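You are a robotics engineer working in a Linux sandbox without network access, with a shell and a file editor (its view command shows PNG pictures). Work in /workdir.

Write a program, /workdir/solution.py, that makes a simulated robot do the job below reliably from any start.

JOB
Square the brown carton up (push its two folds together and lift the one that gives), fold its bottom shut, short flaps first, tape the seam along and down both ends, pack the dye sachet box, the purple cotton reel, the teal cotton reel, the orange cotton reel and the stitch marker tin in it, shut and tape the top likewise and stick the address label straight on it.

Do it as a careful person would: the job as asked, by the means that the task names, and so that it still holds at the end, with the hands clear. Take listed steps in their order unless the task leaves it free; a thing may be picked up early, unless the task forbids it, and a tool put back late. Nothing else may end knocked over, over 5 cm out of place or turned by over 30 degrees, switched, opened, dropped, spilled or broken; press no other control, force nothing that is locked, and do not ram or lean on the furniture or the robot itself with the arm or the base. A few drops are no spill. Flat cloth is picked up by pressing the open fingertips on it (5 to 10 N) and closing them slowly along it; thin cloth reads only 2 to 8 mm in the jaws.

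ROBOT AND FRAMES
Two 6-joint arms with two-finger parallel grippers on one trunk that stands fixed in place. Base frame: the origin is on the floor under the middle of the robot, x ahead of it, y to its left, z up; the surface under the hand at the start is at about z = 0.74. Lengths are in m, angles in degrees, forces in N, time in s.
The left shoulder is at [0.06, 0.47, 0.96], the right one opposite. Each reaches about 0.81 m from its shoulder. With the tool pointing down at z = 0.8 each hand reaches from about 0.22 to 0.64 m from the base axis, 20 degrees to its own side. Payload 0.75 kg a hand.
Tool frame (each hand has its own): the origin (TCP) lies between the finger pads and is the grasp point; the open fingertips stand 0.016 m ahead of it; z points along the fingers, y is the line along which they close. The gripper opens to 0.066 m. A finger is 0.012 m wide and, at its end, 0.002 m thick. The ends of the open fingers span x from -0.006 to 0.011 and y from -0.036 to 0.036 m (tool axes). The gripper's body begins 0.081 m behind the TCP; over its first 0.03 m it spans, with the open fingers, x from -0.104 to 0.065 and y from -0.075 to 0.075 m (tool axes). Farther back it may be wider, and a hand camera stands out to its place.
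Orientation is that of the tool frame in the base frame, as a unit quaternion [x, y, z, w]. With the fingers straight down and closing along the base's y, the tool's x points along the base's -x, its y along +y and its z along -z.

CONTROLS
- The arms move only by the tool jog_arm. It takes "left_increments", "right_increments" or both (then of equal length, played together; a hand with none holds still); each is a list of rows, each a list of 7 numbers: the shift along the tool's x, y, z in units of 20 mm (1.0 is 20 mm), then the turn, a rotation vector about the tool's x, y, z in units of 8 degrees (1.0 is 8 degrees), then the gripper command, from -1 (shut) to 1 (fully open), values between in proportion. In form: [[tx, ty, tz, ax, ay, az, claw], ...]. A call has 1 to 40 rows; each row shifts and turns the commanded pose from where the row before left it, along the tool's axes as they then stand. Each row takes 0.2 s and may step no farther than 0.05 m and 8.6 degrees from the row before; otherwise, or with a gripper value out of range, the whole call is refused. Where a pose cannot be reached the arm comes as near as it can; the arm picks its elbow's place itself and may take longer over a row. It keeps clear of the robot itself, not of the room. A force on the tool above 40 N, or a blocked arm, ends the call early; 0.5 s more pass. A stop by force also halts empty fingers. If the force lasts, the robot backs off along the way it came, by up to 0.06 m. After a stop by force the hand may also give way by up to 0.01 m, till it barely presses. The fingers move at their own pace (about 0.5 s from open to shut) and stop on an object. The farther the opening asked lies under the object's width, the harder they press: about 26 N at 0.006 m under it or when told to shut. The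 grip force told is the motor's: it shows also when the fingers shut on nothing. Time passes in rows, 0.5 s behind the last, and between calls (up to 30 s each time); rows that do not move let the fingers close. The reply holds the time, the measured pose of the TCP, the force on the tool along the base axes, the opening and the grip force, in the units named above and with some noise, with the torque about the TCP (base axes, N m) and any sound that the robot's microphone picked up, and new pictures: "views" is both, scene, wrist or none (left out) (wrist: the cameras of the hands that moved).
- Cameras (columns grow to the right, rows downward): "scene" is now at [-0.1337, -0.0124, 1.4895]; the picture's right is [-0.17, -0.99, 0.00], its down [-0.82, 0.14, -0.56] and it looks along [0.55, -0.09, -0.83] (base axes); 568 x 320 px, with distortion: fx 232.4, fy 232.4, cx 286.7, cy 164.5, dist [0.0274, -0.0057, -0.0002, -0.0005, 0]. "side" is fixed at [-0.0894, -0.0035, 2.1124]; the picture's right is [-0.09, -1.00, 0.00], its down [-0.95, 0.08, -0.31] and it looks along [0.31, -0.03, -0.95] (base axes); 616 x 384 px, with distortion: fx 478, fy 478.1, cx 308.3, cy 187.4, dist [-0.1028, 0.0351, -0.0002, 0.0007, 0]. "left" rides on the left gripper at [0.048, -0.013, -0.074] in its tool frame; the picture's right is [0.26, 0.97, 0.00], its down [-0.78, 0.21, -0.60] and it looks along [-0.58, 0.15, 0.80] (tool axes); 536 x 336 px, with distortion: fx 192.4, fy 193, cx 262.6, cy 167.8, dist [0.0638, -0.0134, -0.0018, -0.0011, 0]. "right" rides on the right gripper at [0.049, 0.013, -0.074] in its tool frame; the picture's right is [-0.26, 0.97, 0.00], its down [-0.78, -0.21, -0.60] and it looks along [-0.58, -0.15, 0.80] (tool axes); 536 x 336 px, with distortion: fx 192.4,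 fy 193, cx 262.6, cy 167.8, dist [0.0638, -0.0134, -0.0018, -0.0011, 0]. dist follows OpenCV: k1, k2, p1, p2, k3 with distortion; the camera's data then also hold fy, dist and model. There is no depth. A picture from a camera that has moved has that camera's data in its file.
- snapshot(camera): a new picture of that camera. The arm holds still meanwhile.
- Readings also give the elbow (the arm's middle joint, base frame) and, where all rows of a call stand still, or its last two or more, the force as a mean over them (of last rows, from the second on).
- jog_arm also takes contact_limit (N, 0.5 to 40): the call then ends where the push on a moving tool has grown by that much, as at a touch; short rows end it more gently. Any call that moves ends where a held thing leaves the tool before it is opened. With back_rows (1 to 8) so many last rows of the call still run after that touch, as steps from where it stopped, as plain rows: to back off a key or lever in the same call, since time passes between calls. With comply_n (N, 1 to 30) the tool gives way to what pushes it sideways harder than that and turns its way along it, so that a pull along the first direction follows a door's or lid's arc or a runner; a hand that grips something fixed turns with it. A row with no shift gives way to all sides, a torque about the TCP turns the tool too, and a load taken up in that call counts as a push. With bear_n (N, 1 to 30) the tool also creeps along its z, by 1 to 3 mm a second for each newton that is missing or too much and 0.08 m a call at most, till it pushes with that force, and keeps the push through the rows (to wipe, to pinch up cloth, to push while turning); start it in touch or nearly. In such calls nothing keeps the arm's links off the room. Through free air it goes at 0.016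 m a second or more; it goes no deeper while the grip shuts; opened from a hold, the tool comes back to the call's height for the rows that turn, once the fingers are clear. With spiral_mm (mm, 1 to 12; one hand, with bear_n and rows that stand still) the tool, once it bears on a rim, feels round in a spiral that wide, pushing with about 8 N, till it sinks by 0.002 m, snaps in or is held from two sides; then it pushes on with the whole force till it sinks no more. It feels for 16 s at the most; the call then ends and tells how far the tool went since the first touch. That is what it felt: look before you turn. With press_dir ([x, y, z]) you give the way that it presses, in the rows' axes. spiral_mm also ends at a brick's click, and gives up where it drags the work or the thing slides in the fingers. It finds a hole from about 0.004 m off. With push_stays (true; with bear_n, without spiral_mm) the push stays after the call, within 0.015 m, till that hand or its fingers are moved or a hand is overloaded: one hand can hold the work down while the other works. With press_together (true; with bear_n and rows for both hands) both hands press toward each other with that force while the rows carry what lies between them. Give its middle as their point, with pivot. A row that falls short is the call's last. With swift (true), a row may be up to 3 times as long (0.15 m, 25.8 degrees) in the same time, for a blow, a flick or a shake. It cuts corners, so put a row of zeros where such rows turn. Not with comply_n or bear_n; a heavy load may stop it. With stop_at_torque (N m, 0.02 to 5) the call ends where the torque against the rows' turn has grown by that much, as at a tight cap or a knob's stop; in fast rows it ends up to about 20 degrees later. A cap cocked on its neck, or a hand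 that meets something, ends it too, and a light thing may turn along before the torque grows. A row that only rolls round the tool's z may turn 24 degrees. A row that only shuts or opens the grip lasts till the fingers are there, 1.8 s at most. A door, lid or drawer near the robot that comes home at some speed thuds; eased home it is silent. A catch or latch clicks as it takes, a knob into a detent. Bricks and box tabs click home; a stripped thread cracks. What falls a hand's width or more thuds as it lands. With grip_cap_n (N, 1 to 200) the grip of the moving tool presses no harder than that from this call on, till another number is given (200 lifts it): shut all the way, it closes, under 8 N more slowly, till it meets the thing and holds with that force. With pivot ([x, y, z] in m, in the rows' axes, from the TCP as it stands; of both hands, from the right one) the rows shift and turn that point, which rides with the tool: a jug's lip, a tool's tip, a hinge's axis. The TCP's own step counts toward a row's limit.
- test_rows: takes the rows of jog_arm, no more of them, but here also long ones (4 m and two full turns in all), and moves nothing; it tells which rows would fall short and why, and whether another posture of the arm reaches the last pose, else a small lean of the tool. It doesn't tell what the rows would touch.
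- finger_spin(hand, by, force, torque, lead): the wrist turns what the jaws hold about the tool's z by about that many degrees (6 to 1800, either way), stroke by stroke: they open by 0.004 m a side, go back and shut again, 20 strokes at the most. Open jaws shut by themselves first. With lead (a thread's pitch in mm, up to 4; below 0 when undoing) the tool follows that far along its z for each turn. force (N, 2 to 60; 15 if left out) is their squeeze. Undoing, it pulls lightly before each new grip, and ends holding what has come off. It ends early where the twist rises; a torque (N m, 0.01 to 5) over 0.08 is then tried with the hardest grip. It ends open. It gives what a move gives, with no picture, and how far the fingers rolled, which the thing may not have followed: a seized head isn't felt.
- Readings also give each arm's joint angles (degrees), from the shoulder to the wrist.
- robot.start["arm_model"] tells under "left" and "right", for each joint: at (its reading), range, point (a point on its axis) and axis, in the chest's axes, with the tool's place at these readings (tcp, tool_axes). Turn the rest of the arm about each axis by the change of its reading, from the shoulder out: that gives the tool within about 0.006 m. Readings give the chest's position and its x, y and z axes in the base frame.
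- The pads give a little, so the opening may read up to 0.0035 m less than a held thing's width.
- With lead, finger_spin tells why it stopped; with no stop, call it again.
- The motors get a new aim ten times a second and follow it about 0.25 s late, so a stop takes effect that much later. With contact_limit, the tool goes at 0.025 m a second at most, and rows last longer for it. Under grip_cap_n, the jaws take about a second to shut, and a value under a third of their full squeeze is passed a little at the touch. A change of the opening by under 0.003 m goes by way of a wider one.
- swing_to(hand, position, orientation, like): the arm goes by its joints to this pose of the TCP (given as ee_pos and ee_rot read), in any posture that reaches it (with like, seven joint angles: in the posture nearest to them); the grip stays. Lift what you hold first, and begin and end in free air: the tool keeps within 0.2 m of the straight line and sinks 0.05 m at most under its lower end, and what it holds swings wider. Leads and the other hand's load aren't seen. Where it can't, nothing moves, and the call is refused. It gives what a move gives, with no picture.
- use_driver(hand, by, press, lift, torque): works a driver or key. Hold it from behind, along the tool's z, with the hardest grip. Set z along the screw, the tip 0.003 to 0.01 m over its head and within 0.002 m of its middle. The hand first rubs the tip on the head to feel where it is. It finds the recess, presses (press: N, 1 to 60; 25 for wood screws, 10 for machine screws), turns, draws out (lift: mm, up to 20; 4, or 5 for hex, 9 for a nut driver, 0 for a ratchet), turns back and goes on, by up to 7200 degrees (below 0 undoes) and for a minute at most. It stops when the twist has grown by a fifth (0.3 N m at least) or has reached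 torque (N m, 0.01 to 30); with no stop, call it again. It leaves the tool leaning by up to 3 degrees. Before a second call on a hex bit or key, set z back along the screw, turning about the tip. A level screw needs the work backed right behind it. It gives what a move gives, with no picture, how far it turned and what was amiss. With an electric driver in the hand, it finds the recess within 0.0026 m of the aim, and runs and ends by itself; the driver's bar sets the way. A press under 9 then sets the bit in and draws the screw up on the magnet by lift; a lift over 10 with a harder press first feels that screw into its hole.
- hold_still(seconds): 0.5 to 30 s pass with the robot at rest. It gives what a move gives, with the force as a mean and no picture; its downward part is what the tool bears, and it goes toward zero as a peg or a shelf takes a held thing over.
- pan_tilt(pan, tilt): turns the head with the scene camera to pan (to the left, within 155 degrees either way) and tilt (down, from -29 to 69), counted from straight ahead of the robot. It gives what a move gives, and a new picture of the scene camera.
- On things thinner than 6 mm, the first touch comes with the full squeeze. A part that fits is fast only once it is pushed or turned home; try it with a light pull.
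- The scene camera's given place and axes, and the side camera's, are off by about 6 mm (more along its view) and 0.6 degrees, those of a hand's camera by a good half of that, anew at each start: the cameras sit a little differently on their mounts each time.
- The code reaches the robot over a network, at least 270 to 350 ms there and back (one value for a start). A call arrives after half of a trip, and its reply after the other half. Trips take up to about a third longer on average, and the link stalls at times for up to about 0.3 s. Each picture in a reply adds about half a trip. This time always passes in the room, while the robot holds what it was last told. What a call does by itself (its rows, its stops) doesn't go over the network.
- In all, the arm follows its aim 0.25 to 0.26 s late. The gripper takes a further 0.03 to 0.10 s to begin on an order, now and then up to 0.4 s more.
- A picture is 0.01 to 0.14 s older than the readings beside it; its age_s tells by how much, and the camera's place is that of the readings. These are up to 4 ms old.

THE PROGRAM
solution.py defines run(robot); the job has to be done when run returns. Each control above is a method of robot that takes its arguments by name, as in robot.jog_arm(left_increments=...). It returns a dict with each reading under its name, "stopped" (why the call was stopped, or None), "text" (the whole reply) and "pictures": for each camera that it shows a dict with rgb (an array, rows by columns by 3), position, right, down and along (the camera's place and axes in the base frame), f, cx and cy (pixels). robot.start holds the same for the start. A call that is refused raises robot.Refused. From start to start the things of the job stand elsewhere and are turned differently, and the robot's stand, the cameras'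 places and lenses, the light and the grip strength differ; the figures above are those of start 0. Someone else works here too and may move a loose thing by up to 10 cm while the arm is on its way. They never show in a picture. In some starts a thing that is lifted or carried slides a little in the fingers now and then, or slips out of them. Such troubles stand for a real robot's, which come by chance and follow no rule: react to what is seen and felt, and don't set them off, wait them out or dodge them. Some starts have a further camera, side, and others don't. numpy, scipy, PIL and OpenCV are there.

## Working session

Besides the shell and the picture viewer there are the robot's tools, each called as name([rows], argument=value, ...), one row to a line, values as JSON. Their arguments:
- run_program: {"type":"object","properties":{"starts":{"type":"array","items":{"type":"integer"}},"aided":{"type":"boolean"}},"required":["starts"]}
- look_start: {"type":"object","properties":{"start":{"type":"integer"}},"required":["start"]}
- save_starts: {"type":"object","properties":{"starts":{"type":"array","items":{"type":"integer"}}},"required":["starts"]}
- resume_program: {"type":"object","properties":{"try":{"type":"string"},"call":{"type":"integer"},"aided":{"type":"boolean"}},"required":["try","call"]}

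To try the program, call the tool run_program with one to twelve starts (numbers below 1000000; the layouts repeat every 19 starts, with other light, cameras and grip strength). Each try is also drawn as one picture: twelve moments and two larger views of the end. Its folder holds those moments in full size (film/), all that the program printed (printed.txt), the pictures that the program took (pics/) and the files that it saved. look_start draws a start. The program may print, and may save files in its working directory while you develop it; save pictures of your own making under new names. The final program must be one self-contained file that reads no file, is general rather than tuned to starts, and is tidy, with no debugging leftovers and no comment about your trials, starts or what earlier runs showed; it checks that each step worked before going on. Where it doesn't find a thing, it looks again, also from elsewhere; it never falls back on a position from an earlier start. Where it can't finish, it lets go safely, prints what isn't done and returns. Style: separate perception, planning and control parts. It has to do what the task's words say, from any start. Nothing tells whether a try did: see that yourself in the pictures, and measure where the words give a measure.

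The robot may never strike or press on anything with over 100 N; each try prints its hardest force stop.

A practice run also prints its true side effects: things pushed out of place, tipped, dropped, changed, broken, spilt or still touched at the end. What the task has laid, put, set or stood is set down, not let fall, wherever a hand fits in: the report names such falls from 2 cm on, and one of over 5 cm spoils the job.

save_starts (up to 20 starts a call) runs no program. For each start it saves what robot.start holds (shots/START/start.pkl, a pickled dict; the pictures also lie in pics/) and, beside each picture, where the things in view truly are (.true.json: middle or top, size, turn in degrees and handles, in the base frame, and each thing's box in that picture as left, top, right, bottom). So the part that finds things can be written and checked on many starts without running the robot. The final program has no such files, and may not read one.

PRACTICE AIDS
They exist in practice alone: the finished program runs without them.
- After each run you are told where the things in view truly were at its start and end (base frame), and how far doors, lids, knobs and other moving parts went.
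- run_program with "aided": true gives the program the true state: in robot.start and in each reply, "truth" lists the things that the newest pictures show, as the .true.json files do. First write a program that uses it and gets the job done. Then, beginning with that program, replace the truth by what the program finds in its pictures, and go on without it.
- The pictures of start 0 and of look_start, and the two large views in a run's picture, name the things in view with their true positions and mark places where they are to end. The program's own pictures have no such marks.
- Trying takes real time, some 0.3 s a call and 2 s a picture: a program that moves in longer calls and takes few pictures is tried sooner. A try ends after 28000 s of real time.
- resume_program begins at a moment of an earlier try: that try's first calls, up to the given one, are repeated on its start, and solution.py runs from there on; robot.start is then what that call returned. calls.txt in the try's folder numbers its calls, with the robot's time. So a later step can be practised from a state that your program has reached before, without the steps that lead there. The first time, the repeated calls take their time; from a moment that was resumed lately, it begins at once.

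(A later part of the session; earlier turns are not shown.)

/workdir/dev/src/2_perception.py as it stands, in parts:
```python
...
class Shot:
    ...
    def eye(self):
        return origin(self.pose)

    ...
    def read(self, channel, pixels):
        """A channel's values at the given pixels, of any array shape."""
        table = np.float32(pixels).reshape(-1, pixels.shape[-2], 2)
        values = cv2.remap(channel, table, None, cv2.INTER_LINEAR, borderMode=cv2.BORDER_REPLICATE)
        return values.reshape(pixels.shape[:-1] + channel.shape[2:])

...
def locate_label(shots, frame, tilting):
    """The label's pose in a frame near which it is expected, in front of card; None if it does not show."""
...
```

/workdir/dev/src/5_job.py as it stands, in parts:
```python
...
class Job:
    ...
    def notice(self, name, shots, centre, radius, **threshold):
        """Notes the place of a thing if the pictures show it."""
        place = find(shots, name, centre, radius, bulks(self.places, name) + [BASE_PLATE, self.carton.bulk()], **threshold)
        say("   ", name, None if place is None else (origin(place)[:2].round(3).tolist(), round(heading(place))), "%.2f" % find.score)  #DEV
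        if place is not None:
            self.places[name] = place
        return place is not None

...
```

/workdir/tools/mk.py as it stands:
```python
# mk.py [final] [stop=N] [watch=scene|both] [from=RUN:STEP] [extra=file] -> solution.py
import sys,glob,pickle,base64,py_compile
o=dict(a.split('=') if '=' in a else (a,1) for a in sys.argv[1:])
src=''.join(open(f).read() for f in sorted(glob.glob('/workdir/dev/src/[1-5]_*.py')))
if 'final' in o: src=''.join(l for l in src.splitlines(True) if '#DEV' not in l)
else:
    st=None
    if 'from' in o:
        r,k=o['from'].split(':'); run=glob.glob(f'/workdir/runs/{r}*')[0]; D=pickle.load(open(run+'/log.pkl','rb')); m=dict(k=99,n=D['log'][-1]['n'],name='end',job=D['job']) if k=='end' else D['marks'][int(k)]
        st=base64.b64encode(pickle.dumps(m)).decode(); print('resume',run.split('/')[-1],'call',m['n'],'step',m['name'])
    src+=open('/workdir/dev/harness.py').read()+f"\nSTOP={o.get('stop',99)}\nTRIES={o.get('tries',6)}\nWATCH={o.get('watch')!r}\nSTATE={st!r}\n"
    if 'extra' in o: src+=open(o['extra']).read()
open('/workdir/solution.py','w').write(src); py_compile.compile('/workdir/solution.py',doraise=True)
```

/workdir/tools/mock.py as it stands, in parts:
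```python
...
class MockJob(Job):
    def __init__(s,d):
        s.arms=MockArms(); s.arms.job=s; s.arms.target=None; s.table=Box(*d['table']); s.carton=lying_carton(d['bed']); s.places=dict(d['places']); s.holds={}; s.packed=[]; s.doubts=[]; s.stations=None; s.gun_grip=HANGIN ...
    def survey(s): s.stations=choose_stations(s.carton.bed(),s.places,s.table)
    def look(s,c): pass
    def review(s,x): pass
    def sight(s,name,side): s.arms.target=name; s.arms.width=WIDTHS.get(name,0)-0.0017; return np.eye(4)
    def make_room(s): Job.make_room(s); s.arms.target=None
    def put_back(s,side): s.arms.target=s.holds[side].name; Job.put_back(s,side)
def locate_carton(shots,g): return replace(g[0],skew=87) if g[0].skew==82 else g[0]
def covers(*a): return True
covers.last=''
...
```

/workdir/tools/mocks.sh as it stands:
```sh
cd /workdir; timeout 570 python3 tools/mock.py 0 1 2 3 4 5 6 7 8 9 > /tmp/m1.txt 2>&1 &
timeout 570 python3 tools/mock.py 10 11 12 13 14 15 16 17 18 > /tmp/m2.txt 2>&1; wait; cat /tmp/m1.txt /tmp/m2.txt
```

```bash
cd /workdir; cat dev/src/2_perception.py
```

```text
# ======================================================================================
# Perception
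# ======================================================================================

TABLE_COLOUR = np.array([0.8, 0.92, 1.0])
WORKTOP = grid(np.arange(0.24, 0.5, 0.01), np.arange(-0.5, 0.3, 0.01), (TABLE,))


def ramp(value, low, high):
    """0 at low and 1 at high, linear between them."""
    return np.clip((value - low) / (high - low), 0, 1).astype(np.float32)


class Shot:
    """One picture with its camera. Until calibrated, the camera is where the robot says."""

    def __init__(self, name, picture, joints=None):
        self.name, self.joints, self.rgb = name, joints, picture["rgb"]
        self.pose = aimed(picture["position"], picture["along"], np.array(picture["right"]))
        self.mount = self.pose if joints is None else inverse(tool_pose(name, joints)) @ self.pose
        self.focal = np.array([picture["f"], picture.get("fy", picture["f"])])
        self.centre = np.array([picture["cx"], picture["cy"]])
        self.distortion = picture.get("dist", (0.0,) * 5)
        self.gains = np.ones(3)

    @property
    def eye(self):
        return origin(self.pose)

    def locate(self, offsets, mount_error):
        """Moves the camera to where the arm's joint offsets and the error of its mount put it."""
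        carrier = np.eye(4) if self.joints is None else tool_pose(self.name, self.joints + offsets)
        self.pose = carrier @ self.mount @ shift(*mount_error[:3]) @ spin(mount_error[3:])

    def project(self, points):
        local = (points - self.eye) @ self.pose[:3, :3]
        x, y = np.moveaxis(local[..., :2] / np.maximum(local[..., 2:], 1e-3), -1, 0)
        k1, k2, p1, p2, k3 = self.distortion
        r2 = np.minimum(x * x + y * y, 3.5)
        radial = 1 + r2 * (k1 + r2 * (k2 + r2 * k3))
        bent = [x * radial + 2 * p1 * x * y + p2 * (r2 + 2 * x * x), y * radial + p1 * (r2 + 2 * y * y) + 2 * p2 * x * y]
        return np.stack(bent, axis=-1) * self.focal + self.centre

    def shows(self, points):
        pixels = self.project(points)
        inside = np.all((pixels >= 1) & (pixels <= np.array(self.rgb.shape[1::-1]) - 2), axis=-1)
        return inside & ((points - self.eye) @ self.pose[:3, 2] > 0.02)

    def read(self, channel, pixels):
        """A channel's values at the given pixels, of any array shape."""
        table = np.float32(pixels).reshape(-1, pixels.shape[-2], 2)
        values = cv2.remap(channel, table, None, cv2.INTER_LINEAR, borderMode=cv2.BORDER_REPLICATE)
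        return values.reshape(pixels.shape[:-1] + channel.shape[2:])

    def at(self, channel, points):
        """A channel's values at points in space; 0 where they are out of the picture."""
        return self.read(channel, self.project(points)) * self.shows(points)

    @cached_property
    def untoned(self):
        """The picture, smoothed, with the camera's flattening of bright colours undone."""
        linear = (np.float32(self.rgb) / 255)**2.2
        return cv2.GaussianBlur((linear / (1 - 0.65 * linear))**(1 / 2.2), (0, 0), 0.7)

    def worktop(self):
        """The colours seen where the table's top is."""
        points = WORKTOP[self.shows(WORKTOP)]
        return self.read(self.untoned, self.project(points)) if len(points) else np.zeros((0, 3))

    def table_colour(self):
        """The colour that the bare table has in this picture."""
        colours = self.worktop()
        total = colours.sum(axis=1)
        pale = (total > 0.7 * np.percentile(total, 80)) & (colours[:, 0] - colours[:, 2] < 0.07 * total)
        return np.median(colours[pale], axis=0)

    @cached_property
    def colour(self):
        """The picture, balanced and exposed so that the table has its true colour."""
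        colours = self.worktop() * self.gains / TABLE_COLOUR
        exposures = colours.mean(axis=1)
        table = (np.ptp(colours, axis=1) < 0.12 * exposures) & (exposures > 0.5)
        exposure = np.median(exposures[table]) if table.sum() > 60 else 1.0
        return np.float32(self.untoned * self.gains / exposure)

    @cached_property
    def light(self):
        return self.colour.mean(axis=2)

    @cached_property
    def warmth(self):
        """About 0.2 on card, 0 on white and grey, and -0.07 on the table."""
        return (self.colour[..., 0] - self.colour[..., 2]) / (3 * self.light + 0.15)

    @cached_property
    def card(self):
        """1 on card and other warm colours, -1 on light or cold ones, 0 on the dark arms, which may hide card."""
        light = ramp(self.warmth, 0.1, 0.05) * ramp(self.light, 0.45, 0.6)
        cold = ramp(self.warmth, -0.02, -0.05) * ramp(self.light, 0.2, 0.3)
        return ramp(self.warmth, 0.075, 0.13) * ramp(self.light, 0.1, 0.2) - np.maximum(light, cold)

    @cached_property
    def hues(self):
        """For each colour that the things have, how much a pixel is of it, from 0 to 1."""
        red, green, blue = np.moveaxis(self.colour / (3 * self.light[..., None] + 0.15), -1, 0)
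        lit = ramp(self.light, 0.35, 0.5)
        hues = {"purple": ramp(np.minimum(red, blue) - green, 0.03, 0.1),
                "teal": ramp(np.minimum(green, blue) - red, 0.1, 0.19) * ramp(self.light, 0.15, 0.25),
                "orange": ramp(red - blue, 0.25, 0.33) * ramp(green - blue, 0.06, 0.12),
                "red": ramp(red - green, 0.15, 0.27) * ramp(np.abs(green - blue), 0.1, 0.06),
                "bright": ramp(self.light, 0.5, 1.0)}
        plain = 1 - np.maximum.reduce([hues[name] for name in ("purple", "teal", "orange", "red")])
        paleness = ramp(self.warmth, -0.055, -0.02)
        hues["white"] = paleness * ramp(self.warmth, 0.15, 0.11) * plain * ramp(self.light, 0.5, 0.75)
        hues["table"] = (1 - paleness) * plain * lit
        return hues


# ---- Finding a shape in views from above ---------------------------------------------

class Chart:
    """A square grid of cells on a level plane, onto which pictures and shapes are drawn."""

    def __init__(self, centre, half, cell):
        self.centre, self.cell, self.middle = np.array(centre, float), cell, int(round(half / cell))
        steps = np.arange(-self.middle, self.middle + 1) * cell
        self.points = self.centre + np.stack([*np.meshgrid(steps, steps), np.zeros((len(steps),) * 2)], axis=-1)

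    def shadow(self, boxes, eye):
        """The cells that blocks cover as seen from eye."""
        mask = np.zeros(self.points.shape[:2], np.uint8)
        for box in boxes:
            rays = box.corners() - eye
            spots = eye + rays * ((self.centre[2] - eye[2]) / np.minimum(rays[:, 2], -0.02))[:, None]
            cells = ((spots - self.centre)[:, :2] / self.cell + self.middle) * 16
            cv2.fillConvexPoly(mask, cv2.convexHull(np.int32(np.round(cells))), 1, shift=4)
        return np.float32(mask)


def correlate(values, template):
    return cv2.filter2D(values, -1, template, borderType=cv2.BORDER_CONSTANT)


@dataclass(frozen=True)
class Patch:
    """A level part of a pattern, and how much each hue seen there speaks for the thing.

    It is the band from inner to outer round a rectangle, which may be as small as a point.
    """
    height: float
    hues: dict
    outer: float
    inner: float = -1.0
    half: tuple = (0.0, 0.0)
    centre: tuple = (0.0, 0.0)

    def stencil(self, chart, yaw):
        distance = outside(np.abs(apply(turn(Z, -yaw), chart.points)[..., :2] - self.centre) - self.half)
        cover = ramp(np.minimum(self.outer - distance, distance - self.inner), -chart.cell / 2, chart.cell / 2)
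        return cover / cover.sum()

    def size(self):
        return length(self.centre) + length(self.half) + self.outer


def reel_pattern(hue):
    top, radius = TABLE + REEL[2], REEL[0] / 2
    return [Patch(top, {hue: 0.5, "white": -0.2, "table": -0.5}, radius, 0.016), Patch(top, {hue: -0.3, "white": 0.2}, 0.015),
            Patch(TABLE + REEL[2] / 2, {hue: 0.3, "table": -0.3}, radius),
            Patch(TABLE + REEL[2] / 2, {hue: -0.3, "table": 0.2}, radius + 0.025, radius + 0.01)]


def dye_box_pattern():
    long, short, height = ITEMS["dye sachet box"]
    half = (long / 2, short / 2)
    inside, around = {"white": 0.3, "purple": 0.3, "table": -0.3}, {"white": -0.2, "purple": -0.2, "table": 0.2}
    return [Patch(TABLE + height, {"purple": 0.5}, 0, half=half)] + [
        patch for level in (TABLE, TABLE + height) for patch in (Patch(level, inside, 0, half=half), Patch(level, around, 0.012, 0, half))]


def tin_pattern():
    """A white lid; the side is bare metal, which mirrors what is near."""
    top, radius = TABLE + TIN[2], TIN[0] / 2
    coloured = dict.fromkeys(("purple", "teal", "orange", "red"), -0.6)
    return [Patch(top, {"white": 0.7, "table": -0.6, **coloured}, radius), Patch(top, {"white": -0.6, "table": 0.2}, radius + 0.012, radius),
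            Patch(TABLE, {"white": 0.1, "table": -0.1}, radius)]


LABEL_HALF = (LABEL_LENGTH / 2, LABEL_WIDTH / 2)
PATTERNS = {
    "purple cotton reel": reel_pattern("purple"),
    "teal cotton reel": reel_pattern("teal"),
    "orange cotton reel": reel_pattern("orange"),
    "dye sachet box": dye_box_pattern(),
    "stitch marker tin": tin_pattern(),
    "address label": [Patch(LABEL_HEIGHT, {"white": 0.4, "table": -0.4}, 0, half=LABEL_HALF),
                      Patch(LABEL_HEIGHT, {"bright": 0.6}, 0, -0.007, LABEL_HALF),
                      Patch(LABEL_HEIGHT, {"bright": -0.6, "white": -0.1}, 0.01, 0, LABEL_HALF)],
    "tape gun": [Patch(TABLE + 0.055, {"red": 0.4, "orange": -0.3, "table": -0.3}, 0.038, centre=GUN_HUB[:2]),
                 Patch(TABLE + 0.055, {"orange": 0.3, "red": -0.3, "table": -0.3}, ROLL_RADIUS, 0.039, centre=GUN_HUB[:2]),
                 Patch(TABLE + 0.03, {"red": 0.4, "table": -0.4}, 0, half=(0.06, 0.0115), centre=GUN_HANDLE[:2]),
                 Patch(TABLE + 0.03, {"red": -0.3}, 0.02, 0, (0.06, 0.0115), GUN_HANDLE[:2])],
    "leaflet": [Patch(TABLE, {"white": 0.6, "table": -0.6}, 0, half=(0.01, 0.21), centre=(0.01, 0)),
                Patch(TABLE, {"white": -0.6, "table": 0.4}, 0, half=(0.01, 0.21), centre=(-0.01, 0)),
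                Patch(TABLE, {"white": -0.2}, 0, half=(0.01, 0.02), centre=(0.01, 0.235)),
                Patch(TABLE, {"white": -0.2}, 0, half=(0.01, 0.02), centre=(0.01, -0.235))],
}
TURNS = {"dye sachet box": range(-90, 90, 10), "address label": range(-42, 43, 6), "tape gun": range(-60, 61, 5),
         "leaflet": range(-30, 31, 3)}


def match(shots, pattern, centre, radius, yaws, cell, others=()):
    """The pose on the table where a pattern fits the pictures best, and its best score in any one of them.

    What the pictures show of the other things does not count.
    """
    size = max(patch.size() for patch in pattern)
    charts = {patch.height: Chart((*centre[:2], patch.height), radius + size, cell) for patch in pattern}
    chart, stencil = Chart((*centre[:2], TABLE), radius + size, cell), Chart((0, 0, 0), size + cell, cell)
    allowed = length(chart.points - chart.centre) <= radius
    for box in others:
        allowed &= box.distance(chart.points + 0.01 * Z) > 0.012
    distances = [length(chart.points - shot.eye) for shot in shots]
    sharpness = [np.maximum(ramp((shot.eye[2] - TABLE) / far, 0.5, 0.65), ramp(far, 0.28, 0.22)) for shot, far in zip(shots, distances)]
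    worth = {height: [sharp * (1 - level.shadow(others, shot.eye)) for shot, sharp in zip(shots, sharpness)]
             for height, level in charts.items()}
    views = [[shot.at(sum(weight * shot.hues[hue] for hue, weight in patch.hues.items()), charts[patch.height].points) * share
              for shot, share in zip(shots, worth[patch.height])] for patch in pattern]
    best = (-np.inf, (0, 0), 0)
    for yaw in yaws:
        score = sum(correlate(np.float32(sum(seen)), patch.stencil(stencil, yaw)) for patch, seen in zip(pattern, views))
        index = np.unravel_index(np.argmax(np.where(allowed, score, -np.inf)), allowed.shape)
        best = max(best, (score[index], index, yaw), key=lambda entry: entry[0])
    _, index, yaw = best
    singly = sum(np.array([correlate(np.float32(view), patch.stencil(stencil, yaw))[index] for view in seen])
                 for patch, seen in zip(pattern, views))
    return placed(*chart.points[index], yaw), singly.max() * allowed[index]


def find(shots, name, centre, radius, others=(), least=0.35):
    """Where the named thing stands within radius of centre, among the blocks of other things; None if it does not show."""
    yaws = TURNS.get(name, (0,))
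    pose, _ = match(shots, PATTERNS[name], centre, radius, yaws, 0.004, others)
    yaws = heading(pose) + np.linspace(-0.75, 0.75, 7) * (yaws[1] - yaws[0]) if name in TURNS else yaws
    pose, score = match(shots, PATTERNS[name], origin(pose), 0.008, yaws, 0.001 if name != "leaflet" else 0.003, others)
    find.score, find.pose = score, pose  #DEV
    return pose if score > least else None


def table_top(shot):
    """The part of the table that is seen to be there, as a flat block."""
    chart = Chart((0.4, -0.1, TABLE), 0.8, 0.005)
    bare = (shot.at(shot.hues["table"] * (shot.light > 0.58), chart.points) > 0.4) & (np.abs(chart.points[..., 0] - 0.4) < 0.2)
    _, parts, sizes, _ = cv2.connectedComponentsWithStats(cv2.morphologyEx(np.uint8(bare), cv2.MORPH_OPEN, np.ones((3, 3))))
    points = chart.points[(parts > 0) & (sizes[parts, cv2.CC_STAT_AREA] > 400)]
    (near, right), (_, left) = np.percentile(points[:, :2], (1, 99), axis=0)
    return block(shift((near + 0.8) / 2, (left + right) / 2, TABLE), (0.8 - near, left - right, 0.0))


def search_carton(shots, carton, radius, turns):
    """The carton shifted by up to radius and turned by one of the turns to where most card shows."""
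    centre = origin(carton.pose)
    chart, stencil = Chart(centre, 0.3 + radius, 0.005), Chart(centre, 0.3, 0.005)
    views = [shot.at(shot.card, chart.points) for shot in shots]
    within = length(chart.points - centre) <= radius
    best = (-np.inf, carton)
    for angle in turns:
        turned = replace(carton, pose=placed(*centre, angle) @ shift(*-centre) @ carton.pose)
        panels, score = turned.panels(), 0
        for shot, view in zip(shots, views):
            inside = stencil.shadow(panels, shot.eye)
            border = cv2.dilate(inside, np.ones((9, 9))) - inside
            score = score + correlate(view, (inside - border) / max(inside.sum(), 1))
        cell = np.unravel_index(np.argmax(np.where(within, score, -np.inf)), within.shape)
        if score[cell] > best[0]:
            best = (score[cell], replace(turned, pose=shift(*chart.points[cell] - centre) @ turned.pose))
    return best[1]


# ---- Fitting a model of blocks to the outline of the card ----------------------------

def edge_points(boxes, spacing=0.008):
    """Points along the long edges of blocks: the block's index, the point in its frame, the edge's axis."""
    index, local, axis = [], [], []
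    for number, box in enumerate(boxes):
        for along in np.flatnonzero(box.half > spacing):
            shares = [(-1, 1)] * 3
            shares[along] = np.linspace(-0.9, 0.9, int(2 * box.half[along] / spacing))
            points = grid(*shares) * box.half
            index += [number] * len(points)
            axis += [along] * len(points)
            local.append(points)
    return np.array(index), np.vstack(local), np.array(axis)


def place_points(boxes, index, local):
    poses = np.array([box.pose for box in boxes])[index]
    return np.einsum("nij,nj->ni", poses[:, :3, :3], local) + poses[:, :3, 3]


@dataclass
class Outline:
    """Points of a model's outline in a picture, and where along its normals the card was seen to end."""
    index: np.ndarray
    local: np.ndarray
    normal: np.ndarray
    seen: np.ndarray

    def misfit(self, shot, boxes):
        """In pixels."""
        return np.sum((shot.project(place_points(boxes, self.index, self.local)) - self.seen) * self.normal, axis=1)


def trace_outline(shot, boxes, reach, sign):
    """Looks for the end of the card within reach pixels of the model's outline; with sign -1 the card is outside of it."""
    index, local, axis = edge_points(boxes)
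    points = place_points(boxes, index, local)
    poses = np.array([box.pose for box in boxes])[index]
    outward = np.cross(points - shot.eye, poses[np.arange(len(axis)), :3, axis])
    outward *= (np.sign(np.sum(outward * (points - poses[:, :3, 3]), axis=1)) / (length(outward) + 1e-9))[:, None]
    pixel = length(points - shot.eye)[:, None] / shot.focal[0]
    keep = shot.shows(points)
    for probe, box in itertools.product((points + 0.0002 * outward, points + 4 * pixel * outward), boxes):
        keep &= ~box.hit(shot.eye, probe)
    if not keep.any():
        return Outline(index[keep], local[keep], np.zeros((0, 2)), np.zeros((0, 2)))
    start = shot.project(points[keep])
    tangent = shot.project(points[keep] + 1e-3 * poses[np.arange(len(axis)), :3, axis][keep]) - start
    normal = tangent[:, ::-1] * (-1, 1) / (length(tangent)[:, None] + 1e-9)
    normal *= np.sign(np.sum((shot.project((points + 1e-3 * outward)[keep]) - start) * normal, axis=1))[:, None]
    steps = np.arange(-reach - 3, reach + 4)
    lines = start[:, None] + steps[:, None] * normal[:, None]
    warmth, card = sign * shot.read(shot.warmth, lines), sign * shot.read(shot.card, lines)
    slope = warmth[:, 2:-4] - warmth[:, 4:-2]
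    merit = slope * (card[:, :-6] > 0.5) * (card[:, 6:] < -0.5) * (1 - 0.5 * np.abs(steps[3:-3]) / reach)
    row, best = np.arange(len(start)), np.clip(merit.argmax(axis=1), 1, 2 * reach - 1)
    before, peak, after = (slope[row, best + step] for step in (-1, 0, 1))
    fine = np.clip(0.5 * (before - after) / np.minimum(before - 2 * peak + after, -1e-6), -0.5, 0.5)
    found = merit[row, best] > 0.02
    seen = start + (best - reach + fine)[:, None] * normal
    return Outline(index[keep][found], local[keep][found], normal[found], seen[found])


def fit_outline(shots, build, spread, reaches, sign=1, noise=3.0):
    """The parameters that bring a model's outline onto the card's in all pictures.

    build(parameters) returns the model's blocks and may move the cameras. The parameters
    start at 0 and are expected to be within spread. Returns them, and for each picture
    the misfits of its outline points.
    """
    x = np.zeros(len(spread))
    for reach in reaches:
        boxes = build(x * spread)
        outlines = [trace_outline(shot, boxes, reach, sign) for shot in shots]

        def misfits(values):
            model = build(values * spread)
            return [outline.misfit(shot, model) for shot, outline in zip(shots, outlines)]

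        first = np.concatenate(misfits(x))
        slopes = np.column_stack([np.concatenate(misfits(x + 0.01 * axis)) - first for axis in np.eye(len(x))]) / 0.01
        step = np.zeros(len(x))
        for scale in np.geomspace(reach, max(0.7, reach / 6), 6):
            weighted = slopes.T / (noise**2 * (1 + ((first + slopes @ step) / scale)**2))
            step = -np.linalg.solve(weighted @ slopes + np.eye(len(x)), weighted @ first + x)
        x += step
    return x * spread, misfits(x)


def covers(shots, carton):
    """Whether the carton's model covers the card in the pictures, and little else.

    The top of the upright carton does not count, since other things may show there.
    """
    chart = Chart(origin(carton.pose), 0.3, 0.003)
    ignored = [BASE_PLATE] + [block(carton.rim, (0.2, 0.145, 0))] * (carton.lower == SHUT)
    inside, around = [], []
    for shot in shots:
        shadow = chart.shadow(carton.panels(), shot.eye)
        card = shot.at(shot.card, chart.points) * (1 - chart.shadow(ignored, shot.eye))
        inside.append(card[cv2.erode(shadow, np.ones((3, 3))) > 0])
        around.append(card[cv2.dilate(shadow, np.ones((9, 9))) > cv2.dilate(shadow, np.ones((5, 5)))])
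    inside, around = (np.mean(card > 0.5) / (np.mean(np.abs(card) > 0.5) + 1e-9) for card in map(np.concatenate, (inside, around)))
    covers.last = f"in {inside:.3f} around {around:.2f}"  #DEV
    return inside > 0.94 and around < 0.35


def confirmed(shots, carton, misfits):
    """Whether the carton's model covers the card, and the card ends at the model's outline."""
    close = np.abs(np.concatenate(misfits)) < 2
    covers(shots, carton), say("      confirm", covers.last, close.sum(), "%.2f" % (close.sum() / max(1, len(close))))  #DEV
    return covers(shots, carton) and close.sum() > max(60, 0.75 * len(close))


def nudged(carton, x, y, yaw):
    """The carton shifted on the table and turned about its middle."""
    centre = origin(carton.pose)
    return replace(carton, pose=placed(*centre + (x, y, 0), yaw) @ shift(*-centre) @ carton.pose)


def locate_carton(shots, guesses):
    """The carton as the pictures show it, starting from the first of the guesses that leads there; else None."""
    for (radius, turns), guess in itertools.product(((0.02, range(-8, 9, 4)), (0.16, range(-40, 41, 5))), guesses):
        start = search_carton(shots, guess, radius, turns)
        flaps = [1e-3 if guess.lying or guess.upper == SHUT else 3 if abs(angle) < 10 else 10 for angle in guess.upper]

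        def varied(values):
            moved = nudged(start, *values[:3])
            return replace(moved, skew=start.skew + values[3], upper=tuple(np.round(start.upper + values[4:], 2))).resting()

        spread = np.array([0.015, 0.015, 5, 6] + flaps)
        values, misfits = fit_outline(shots, lambda values: varied(values).panels(), spread, (16, 10, 6, 3))
        if confirmed(shots, varied(values), misfits):
            return varied(values)
    return None


def taped_shares(shots, rim):
    """How much of the tape's lane is warmer than the card beside it: down the -x end, along the seam and down the +x end."""
    across, down = np.linspace(-0.012, 0.012, 5), np.linspace(-0.015, -0.04, 6)
    lanes = [(grid((-HALF_LENGTH,), across, down), -X), (grid(np.linspace(-0.1, 0.1, 21), across, (0,)), Z),
             (grid((HALF_LENGTH,), across, down), X)]
    shares = []
    for points, normal in lanes:
        taped = np.zeros(len(points), bool)
        for shot in shots:
            if unit(apply(inverse(rim), shot.eye) - points.mean(axis=0)) @ normal > 0.15:
                lane, *beside = (shot.at(shot.warmth, apply(rim, points + aside * Y)) for aside in (0, -0.048, 0.048))
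                taped |= lane > np.maximum(np.median(beside, axis=1).max(), 0.17) + 0.04
                say("      lane", shot.name, normal, np.percentile(lane, (5, 50, 95)).round(2), np.median(beside, axis=1).round(2))  #DEV
        shares.append(taped.mean())
    return np.array(shares)


def locate_gun(shots, tcp, grip):
    """How the hand at tcp holds the gun, as the TCP's pose in the gun's frame; None if it does not show."""
    def varied(values):
        return shift(*origin(grip) + values[:3]) @ spin(values[3:]) @ shift(*-origin(grip)) @ grip

    spread = np.array([0.004, 0.002, 0.004, 0.7, 5, 0.7])
    values, misfits = fit_outline(shots, lambda values: gun_blocks(tcp @ inverse(varied(values))), spread, (20, 12, 6, 3))
    close = np.abs(np.concatenate(misfits)) < 2
    say("      gun fit", values, [len(m) for m in misfits], close.mean())  #DEV
    return varied(values) if close.sum() > max(15, 0.6 * len(close)) else None


def locate_label(shots, frame, tilting):
    """The label's pose in a frame near which it is expected, in front of card; None if it does not show."""
    def build(values):
        return [Box(frame @ placed(*values[:4]) @ turn(Y, values[4]), np.array([*LABEL_HALF, 1e-4]))]

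    values, misfits = fit_outline(shots, build, np.array([0.008, 0.008, tilting / 2000, 8, tilting]), (24, 12, 6, 3), sign=-1)
    close = np.abs(np.concatenate(misfits)) < 2
    say("      label fit", values, [len(m) for m in misfits], close.sum())  #DEV
    return placed(*values[:2], 0, values[3]) if close.sum() > max(10, 0.6 * len(close)) else None


# ---- Calibration ---------------------------------------------------------------------

@dataclass
class Calibration:
    """How the arms' joints and the cameras differ from what the robot tells, and the cameras' colour gains."""
    offsets: dict = field(default_factory=lambda: {name: np.zeros(6) for name in SIDES + ("scene",)})
    mounts: dict = field(default_factory=lambda: {name: np.zeros(6) for name in SIDES + ("scene",)})
    gains: dict = field(default_factory=dict)

    def balance(self, shots):
        """Sets the gains of the shots' cameras from the colour of the table."""
        for name in {shot.name for shot in shots}:
            self.gains[name] = TABLE_COLOUR / np.median([shot.table_colour() for shot in shots if shot.name == name], axis=0)

    def correct(self, shot):
        shot.locate(self.offsets[shot.name], self.mounts[shot.name])
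        shot.gains = self.gains.get(shot.name, shot.gains)
        return shot

    def solve(self, shots, flat):
        """Fits offsets and mounts to the flat carton's outline; returns that carton and the misfits."""
        joint, mount = [0.8] * 3 + [2.5] * 3, [0.003] * 3 + [0.35] * 3
        spread = np.array([0.02, 0.02, 3] + 2 * (joint + mount) + [0.006] * 3 + [0.6] * 3)

        def build(values):
            self.offsets["left"], self.mounts["left"], self.offsets["right"], self.mounts["right"], \
                self.mounts["scene"] = values[3:].reshape(5, 6)
            for shot in shots:
                self.correct(shot)
            return nudged(flat, *values[:3]).panels()

        values, misfits = fit_outline(shots, build, spread, (40, 24, 12, 6, 3))
        return nudged(flat, *values[:3]), misfits
```

```bash
cd /workdir; cat dev/src/1_geometry.py; cat tools/q.sh
```

```text
"""Erect a flat carton, tape its bottom, pack it, tape its top and label it.

Lengths are in metres, angles in degrees and forces in newtons. A pose is a 4 x 4 matrix,
in the base frame unless its name says otherwise. The file has five parts: geometry,
perception, planning, control, and the steps of the job.
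"""
import itertools
from contextlib import suppress
from dataclasses import dataclass, field, replace
from functools import cache, cached_property, partial

import cv2
import numpy as np
from scipy.optimize import least_squares
from scipy.spatial.transform import Rotation


class Failure(Exception):
    """Something did not work out; the message says what."""


class Unreachable(Failure):
    """An arm cannot take a pose."""


# ======================================================================================
# Geometry
# ======================================================================================

X, Y, Z = np.eye(3)


def sin(degrees):
    return np.sin(np.radians(degrees))


def cos(degrees):
    return np.cos(np.radians(degrees))


def wrap(degrees, period=360):
    return (degrees + period / 2) % period - period / 2


def length(vector):
    return np.linalg.norm(vector, axis=-1)


def unit(vector):
    return np.asarray(vector, float) / length(vector)


def shift(x=0.0, y=0.0, z=0.0):
    pose = np.eye(4)
    pose[:3, 3] = x, y, z
    return pose


def spin(vector):
    """The turn by a rotation vector."""
    pose = np.eye(4)
    pose[:3, :3] = cv2.Rodrigues(np.radians(np.asarray(vector, float)))[0]
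    return pose


def turn(axis, degrees):
    return spin(unit(axis) * degrees)


def twist(pose):
    """The rotation vector of a pose."""
    return np.degrees(Rotation.from_matrix(pose[:3, :3]).as_rotvec())


def inverse(pose):
    result = np.eye(4)
    result[:3, :3] = pose[:3, :3].T
    result[:3, 3] = -pose[:3, :3].T @ pose[:3, 3]
    return result


def apply(pose, points):
    return np.asarray(points, float) @ pose[:3, :3].T + pose[:3, 3]


def origin(pose):
    return pose[:3, 3]


def heading(pose):
    """The direction of a pose's x axis, seen from above."""
    return np.degrees(np.arctan2(pose[1, 0], pose[0, 0]))


def placed(x, y, z, yaw=0.0):
    return shift(x, y, z) @ turn(Z, yaw)


def aimed(point, z_axis, x_towards):
    """The pose at a point with the given z axis, its x axis as near to x_towards as may be."""
    z_axis = unit(z_axis)
    x_axis = unit(x_towards - z_axis * (z_axis @ x_towards))
    pose = shift(*point)
    pose[:3, :3] = np.column_stack([x_axis, np.cross(z_axis, x_axis), z_axis])
    return pose


def blend(first, second, share):
    pose = first @ spin(share * twist(inverse(first) @ second))
    pose[:3, 3] = origin(first) + share * (origin(second) - origin(first))
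    return pose


def apart(first, second):
    """Distance and angle between two poses."""
    return length(origin(second) - origin(first)), length(twist(inverse(first) @ second))


def grid(*axes):
    return np.array(list(itertools.product(*axes)), float)


# ---- The robot -----------------------------------------------------------------------

SIDES = ("left", "right")
OUTWARD = {"left": 1.0, "right": -1.0}
SHOULDER = {side: np.array([0.06, 0.47 * OUTWARD[side], 0.96]) for side in SIDES}
UPPER_ARM, FOREARM, WRIST_TO_TCP = np.hypot(0.3, 0.06), 0.3, 0.2
ELBOW_KINK = np.degrees(np.arctan2(0.06, 0.3))
JOINT_RANGE = np.array([[-170, -100, 28, -170, 8, -171], [170, 66, 174, 170, 122, 171]], float)
FLANGE_TO_TOOL = aimed((WRIST_TO_TCP, 0, 0), X, -Z)
FULL_OPENING = 0.066
FINGERTIP = 0.016
FINGER_WIDTH = 0.012
CAMERA_PLACE = {side: np.array([0.0485, -0.013 * OUTWARD[side], -0.074]) for side in SIDES}
CAMERA_AXIS = {side: unit([-0.58, 0.15 * OUTWARD[side], 0.8]) for side in SIDES}


def chain(side, joints):
    """The TCP's pose, the six joint axes and a point on each of them."""
    sense = -OUTWARD[side]
    base = shift(*SHOULDER[side]) @ spin(Z * sense * joints[0])
    elbow = origin(base @ spin(Y * (joints[1] + ELBOW_KINK)) @ shift(z=UPPER_ARM))
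    forearm = base @ spin(Y * (joints[1] + joints[2] - 90))
    forearm[:3, 3] = wrist = elbow + FOREARM * forearm[:3, 0]
    rolled = forearm @ spin(X * sense * joints[3])
    bent = rolled @ spin(Y * joints[4])
    axes = [sense * Z, base[:3, 1], base[:3, 1], sense * forearm[:3, 0], rolled[:3, 1], sense * bent[:3, 0]]
    points = [SHOULDER[side], SHOULDER[side], elbow, wrist, wrist, wrist]
    return bent @ spin(X * sense * joints[5]) @ FLANGE_TO_TOOL, np.array(axes), np.array(points)


def tool_pose(side, joints):
    return chain(side, joints)[0]


def joints_for(side, pose):
    """The joint angles for a TCP pose, elbow up and wrist bent down, regardless of their range."""
    sense = -OUTWARD[side]
    wrist = origin(pose) - WRIST_TO_TCP * pose[:3, 2] - SHOULDER[side]
    span = min(length(wrist), UPPER_ARM + FOREARM - 1e-6)
    at_shoulder = np.arccos(np.clip((UPPER_ARM**2 + span**2 - FOREARM**2) / (2 * UPPER_ARM * span), -1, 1))
    at_elbow = np.arccos((UPPER_ARM**2 + FOREARM**2 - span**2) / (2 * UPPER_ARM * FOREARM))
    bearing = np.degrees(np.arctan2(wrist[1], wrist[0]))
    lift = np.degrees(np.arctan2(length(wrist[:2]), wrist[2]) - at_shoulder) - ELBOW_KINK
    elbow = 180 - np.degrees(at_elbow) + ELBOW_KINK
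    rest = (spin(Z * bearing) @ spin(Y * (lift + elbow - 90))).T[:3, :3] @ pose[:3, :3] @ FLANGE_TO_TOOL[:3, :3].T
    roll, bend, last = np.degrees([np.arctan2(rest[1, 0], -rest[2, 0]), np.arccos(np.clip(rest[0, 0], -1, 1)),
                                   np.arctan2(rest[0, 1], rest[0, 2])])
    return np.array([sense * bearing, lift, elbow, sense * roll, bend, sense * last])


def joint_margin(joints):
    """Degrees left to the nearest end of a joint's range; negative beyond it."""
    return min(np.min(joints - JOINT_RANGE[0]), np.min(JOINT_RANGE[1] - joints))


@cache
def hand_points(opening=FULL_OPENING):
    """Points on the outside of a gripper, in its tool frame."""
    fingers = [grid((0.0025 - wide, 0.0025 + wide), (-opening / 2 - thick, opening / 2 + thick), (z,))
               for z, wide, thick in ((FINGERTIP, 0.006, 0.003), (0.0, 0.01, 0.008), (-0.017, 0.016, 0.016),
                                      (-0.033, 0.022, 0.024), (-0.05, 0.028, 0.029), (-0.062, 0.025, 0.029))]
    body = [grid((-0.018, 0.022), (-0.075, -0.04, 0.04, 0.075), (-0.076, -0.1)), grid((-0.03, 0.03), (-0.035, 0.035), (-0.081, -0.14, -0.2))]
    cameras = [grid((-0.104, -0.065), (-0.022, 0.022), (-0.091, -0.135)), grid((0.055, 0.065), (-0.02, 0.02), (-0.072, -0.09))]
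    return np.vstack(fingers + body + cameras)


def arm_points(side, joints, held):
    """Points on the outside of the forearm, and the given points of the tool frame."""
    pose, _, points = chain(side, joints)
    forearm = points[3] + np.linspace(0, 1, 5)[:, None] * (points[2] - points[3])
    return np.vstack([apply(pose, held), *(forearm + 0.035 * way for way in (X, -X, Y, -Y, -Z))])


def fingertips(point, pointing, x_towards):
    """The TCP pose that has the middle between the fingertips at a point."""
    return aimed(point, pointing, x_towards) @ shift(z=-FINGERTIP)


# ---- The things of the job -----------------------------------------------------------

TABLE = 0.74

CARD = 0.003
HALF_LENGTH, HALF_WIDTH = 0.113, 0.078
WALL, FLAP = 0.101, 0.076
FLAT_SKEW, FLAT_HEIGHT = 2.0, 0.0112

REEL, TIN = (0.049, 0.049, 0.042), (0.049, 0.049, 0.026)
ITEMS = {"dye sachet box": (0.075, 0.04, 0.03), "purple cotton reel": REEL, "teal cotton reel": REEL,
         "orange cotton reel": REEL, "stitch marker tin": TIN}

LABEL_HEIGHT, LABEL_LENGTH, LABEL_WIDTH = 0.815, 0.114, 0.076

# The tape gun's frame: x along the handle towards the roller, z along the roll's axle.
GUN_SIZE = (0.31, 0.125, 0.058)
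GUN_HUB, GUN_HANDLE, GUN_ROLLER = np.array([[0.04, 0.007, 0], [-0.093, -0.017, 0], [0.139, -0.048, 0]])
ROLL_RADIUS, ROLLER_RADIUS = 0.055, 0.015


def outside(beyond):
    """The distance from a shape, given how far a point lies beyond each pair of its sides."""
    return length(np.maximum(beyond, 0)) + np.minimum(beyond.max(axis=-1), 0)


@dataclass(frozen=True)
class Box:
    """A block, by the pose of its middle and its half sizes."""
    pose: np.ndarray
    half: np.ndarray

    def corners(self):
        return apply(self.pose, grid((-1, 1), (-1, 1), (-1, 1)) * self.half)

    def distance(self, points):
        """How far points are from the block; negative inside it."""
        return outside(np.abs(apply(inverse(self.pose), points)) - self.half)

    def hit(self, eye, points):
        """Which of the rays from eye through the points meet the block."""
        local = inverse(self.pose)
        start = apply(local, eye)
        rays = apply(local, points) - start + 1e-12
        near, far = (-self.half - start) / rays, (self.half - start) / rays
        return np.minimum(near, far).max(axis=-1) < np.maximum(near, far).min(axis=-1)


class Drum(Box):
    """The upright cylinder that fills a block."""

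    def corners(self):
        return apply(self.pose, [(cos(angle), sin(angle), end) for angle in range(0, 360, 30) for end in (-1, 1)] * self.half)

    def distance(self, points):
        local = apply(inverse(self.pose), points)
        return outside(np.stack([length(local[..., :2]), np.abs(local[..., 2])], axis=-1) - self.half[1:])


def block(pose, size):
    """A block of the given size that stands on a pose."""
    return Box(pose @ shift(z=size[2] / 2), np.array(size) / 2)


BASE_PLATE = block(shift(0, 0, 0.755), (0.354, 1.4, 0.078))


def hand_bulk(pose):
    return [Box(pose @ shift(z=-0.09), np.array([0.03, 0.075, 0.106])), Box(pose @ shift(-0.02, 0, -0.11), np.array([0.085, 0.025, 0.036]))]


def bulk(name, place):
    """The room that a thing takes at its place on the table."""
    if name == "leaflet":
        return [block(place @ turn(Y, 20) @ shift(0.1), (0.2, 0.42, 0.285))]
    if name == "label feeder":
        return [block(place @ shift(0.026), (0.118, 0.12, LABEL_HEIGHT - TABLE))]
    if name == "address label":
        return bulk("label feeder", place) + [block(place @ shift(z=LABEL_HEIGHT - TABLE - 0.01), (LABEL_LENGTH, LABEL_WIDTH, 0.01))]
    box = block(place, ITEMS.get(name, GUN_SIZE))
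    return [Drum(box.pose, box.half) if box.half[0] == box.half[1] else box]


def bulks(places, *without):
    return [box for name, place in places.items() if name not in without for box in bulk(name, place)]


def gun_blocks(gun):
    """The tape gun's roll and handle, which have warm colours."""
    roll = [Box(gun @ shift(*GUN_HUB) @ turn(Z, angle), np.array([ROLL_RADIUS, 0.0147, 0.024])) for angle in range(0, 180, 30)]
    return roll + [Box(gun @ shift(*GUN_HANDLE), np.array([0.062, 0.0115, 0.016]))]


@dataclass(frozen=True)
class Carton:
    """The carton as a tube of four walls with a flap at both ends of each.

    Its frame has x along the long walls and z through the tube. Skew is the angle between
    a long and a short wall. The flaps of the upper (+z) and lower end are listed for the
    walls at -y, +x, +y, -x, by how far they are folded in.
    """
    pose: np.ndarray
    skew: float = 90.0
    upper: tuple = (0.0, 0.0, 0.0, 0.0)
    lower: tuple = (0.0, 0.0, 0.0, 0.0)

    @property
    def rim(self):
        """The frame in the middle of the upper end, level with the outside of its shut flaps."""
        return self.pose @ shift(z=WALL / 2 + CARD / 2)

    @property
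    def lying(self):
        return abs(self.pose[2, 2]) < 0.5

    def with_flaps(self, long=None, short=None):
        """The carton with both long or both short flaps of its upper end at another angle."""
        angles = zip(self.upper, (long, short) * 2)
        return replace(self, upper=tuple(old if new is None else new for old, new in angles))

    def folds(self):
        """The four folds between the walls, at mid-height and on the inside, in the carton's frame."""
        long, short = (HALF_LENGTH - CARD) * X, (HALF_WIDTH - CARD) * (cos(self.skew) * X + sin(self.skew) * Y)
        return np.array([-long - short, long - short, long + short, -long + short])

    def panels(self):
        folds, boxes = self.folds(), []
        for index, (start, end) in enumerate(zip(folds, np.roll(folds, -1, axis=0))):
            span = length(end - start)
            wall = self.pose @ aimed((start + end) / 2, Z, end - start) @ shift(y=-CARD / 2)
            boxes.append(Box(wall, np.array([span, CARD, WALL]) / 2))
            hinge = WALL / 2 - CARD * (index % 2)
            for way, angle in ((1, self.upper[index]), (-1, self.lower[index])):
                flap = wall @ shift(z=way * hinge) @ turn(X, -way * angle) @ shift(z=way * FLAP / 2)
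                boxes.append(Box(flap, np.array([span - 2 * CARD, CARD, FLAP]) / 2))
        return boxes

    def corners(self):
        return np.vstack([panel.corners() for panel in self.panels()])

    def bulk(self):
        corners = apply(inverse(self.pose), self.corners())
        low, high = corners.min(axis=0), corners.max(axis=0)
        return Box(self.pose @ shift(*(low + high) / 2), (high - low) / 2)

    def resting(self):
        """Raised or lowered so that it touches the table."""
        return replace(self, pose=shift(z=TABLE - self.corners()[:, 2].min()) @ self.pose)

    def place(self):
        """For the standing tube, the level frame on the table under its middle."""
        return placed(*origin(self.pose)[:2], TABLE, heading(self.pose))

    def bed(self):
        """For the lying tube, the level frame on the table under the middle of its lowest wall."""
        return placed(*apply(self.pose, self.folds()[:2].mean(axis=0))[:2], TABLE, heading(self.pose))


SHUT = (90.0,) * 4


def lying_carton(bed, skew=FLAT_SKEW):
    across = HALF_WIDTH - CARD
    return Carton(bed @ shift(across * cos(skew), 0, CARD + across * sin(skew)) @ turn(X, 90), skew)


def standing_carton(place, lower=(0.0,) * 4):
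    return Carton(place, lower=lower).resting()
# q.sh run from-step [to-step] : compact log (no call lines unless V=1)
f=$(ls -d /workdir/runs/$1*|head -1)/log.txt
awk -v a="$2" -v b="${3:-99}" '/^== /{on=($2>=a && $2<=b)} on||/^EXC/' $f | { [ -n "$V" ] && cat || grep -v "^[0-9]"; } | cut -c1-${W:-200}
```

```bash
cd /workdir; python3 - <<'E'
s=open('tools/mock.py').read()
s=s.replace("s.holds={}; s.packed=[];","s.holds={}; s.used=[]; s.label_askew=0;")
s=s.replace("    def review(s,x): pass\n","    def review(s,x): pass\n    def notice(s,*a,**k): return True\n")
s=s.replace("def covers(*a): return True","def locate_label(*a): return np.eye(4)\ndef covers(*a): return True")
open('tools/mock.py','w').write(s)
E
python3 tools/mk.py tries=3; bash tools/mocks.sh
```

```text
0 rows 3031 16s [1]pick stitch marker  -45 1.2 right; [16]askew 0 [ 0.36 -0.09] True | 
1 rows 2974 16s [16]askew 0 [ 0.36 -0.11] True | 
2 rows 2990 15s [16]askew 0 [ 0.36 -0.11] True | 
3 rows 3236 17s [1]pick stitch marker  0 4 right; [16]askew -10 [ 0.36 -0.17] False; [16]askew -10 [ 0.36 -0.17] True | 18l:hand=1
4 rows 2975 16s [16]askew 0 [ 0.36 -0.11] True | 
5 rows 3175 18s [16]askew 0 [ 0.36 -0.17] False; [16]askew 0 [ 0.36 -0.17] True | 6r:lea=6 18l:hand=2
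6 rows 3025 17s [16]askew 0 [ 0.34 -0.15] False; [16]askew 0 [ 0.34 -0.15] True | 6r:lea=5 7r:hand=2 7l:hand=2 18l:hand=3
7 rows 2883 18s [16]askew 0 [ 0.36 -0.11] True | 5r:base=1 15r:base=1
8 rows 2860 16s [16]askew 0 [ 0.36 -0.11] True | 5r:base=-0 15r:base=-0
9 rows 2821 18s [16]askew 0 [ 0.36 -0.11] True | 
10 rows 2984 16s [16]askew -10 [ 0.36 -0.11] True | 5r:base=-10 15r:base=-10
11 rows 2890 13s [12]pick stitch marker  -12 0.8 left; [16]askew 0 [ 0.34 -0.08] True | 
12 rows 3074 15s [16]askew 0 [ 0.36 -0.11] False; [16]askew 0 [ 0.36 -0.11] True | 6l:q=1
13 rows 3240 15s [16]askew -40 [ 0.38 -0.19] False; [16]askew -40 [ 0.38 -0.19] True | 18l:hand=2
14 rows 2963 16s [16]askew 0 [ 0.36 -0.11] True | 5r:base=0 15r:base=0
15 rows 2686 16s [16]askew 0 [ 0.36 -0.11] True | 
16 rows 3146 16s [16]askew -40 [ 0.34 -0.21] False; [16]askew -40 [ 0.34 -0.21] True | 5r:base=5 6r:lea=5 15r:base=5 18l:hand=2
17 rows 2864 18s [16]askew 0 [ 0.36 -0.11] True | 5r:base=6 9l:q=1 15r:base=6
18 rows 2925 17s [8]pick dye sachet box -16 0.8 left; [16]askew 0 [ 0.34 -0.09] True | 6l:q=1 8l:base=5
```

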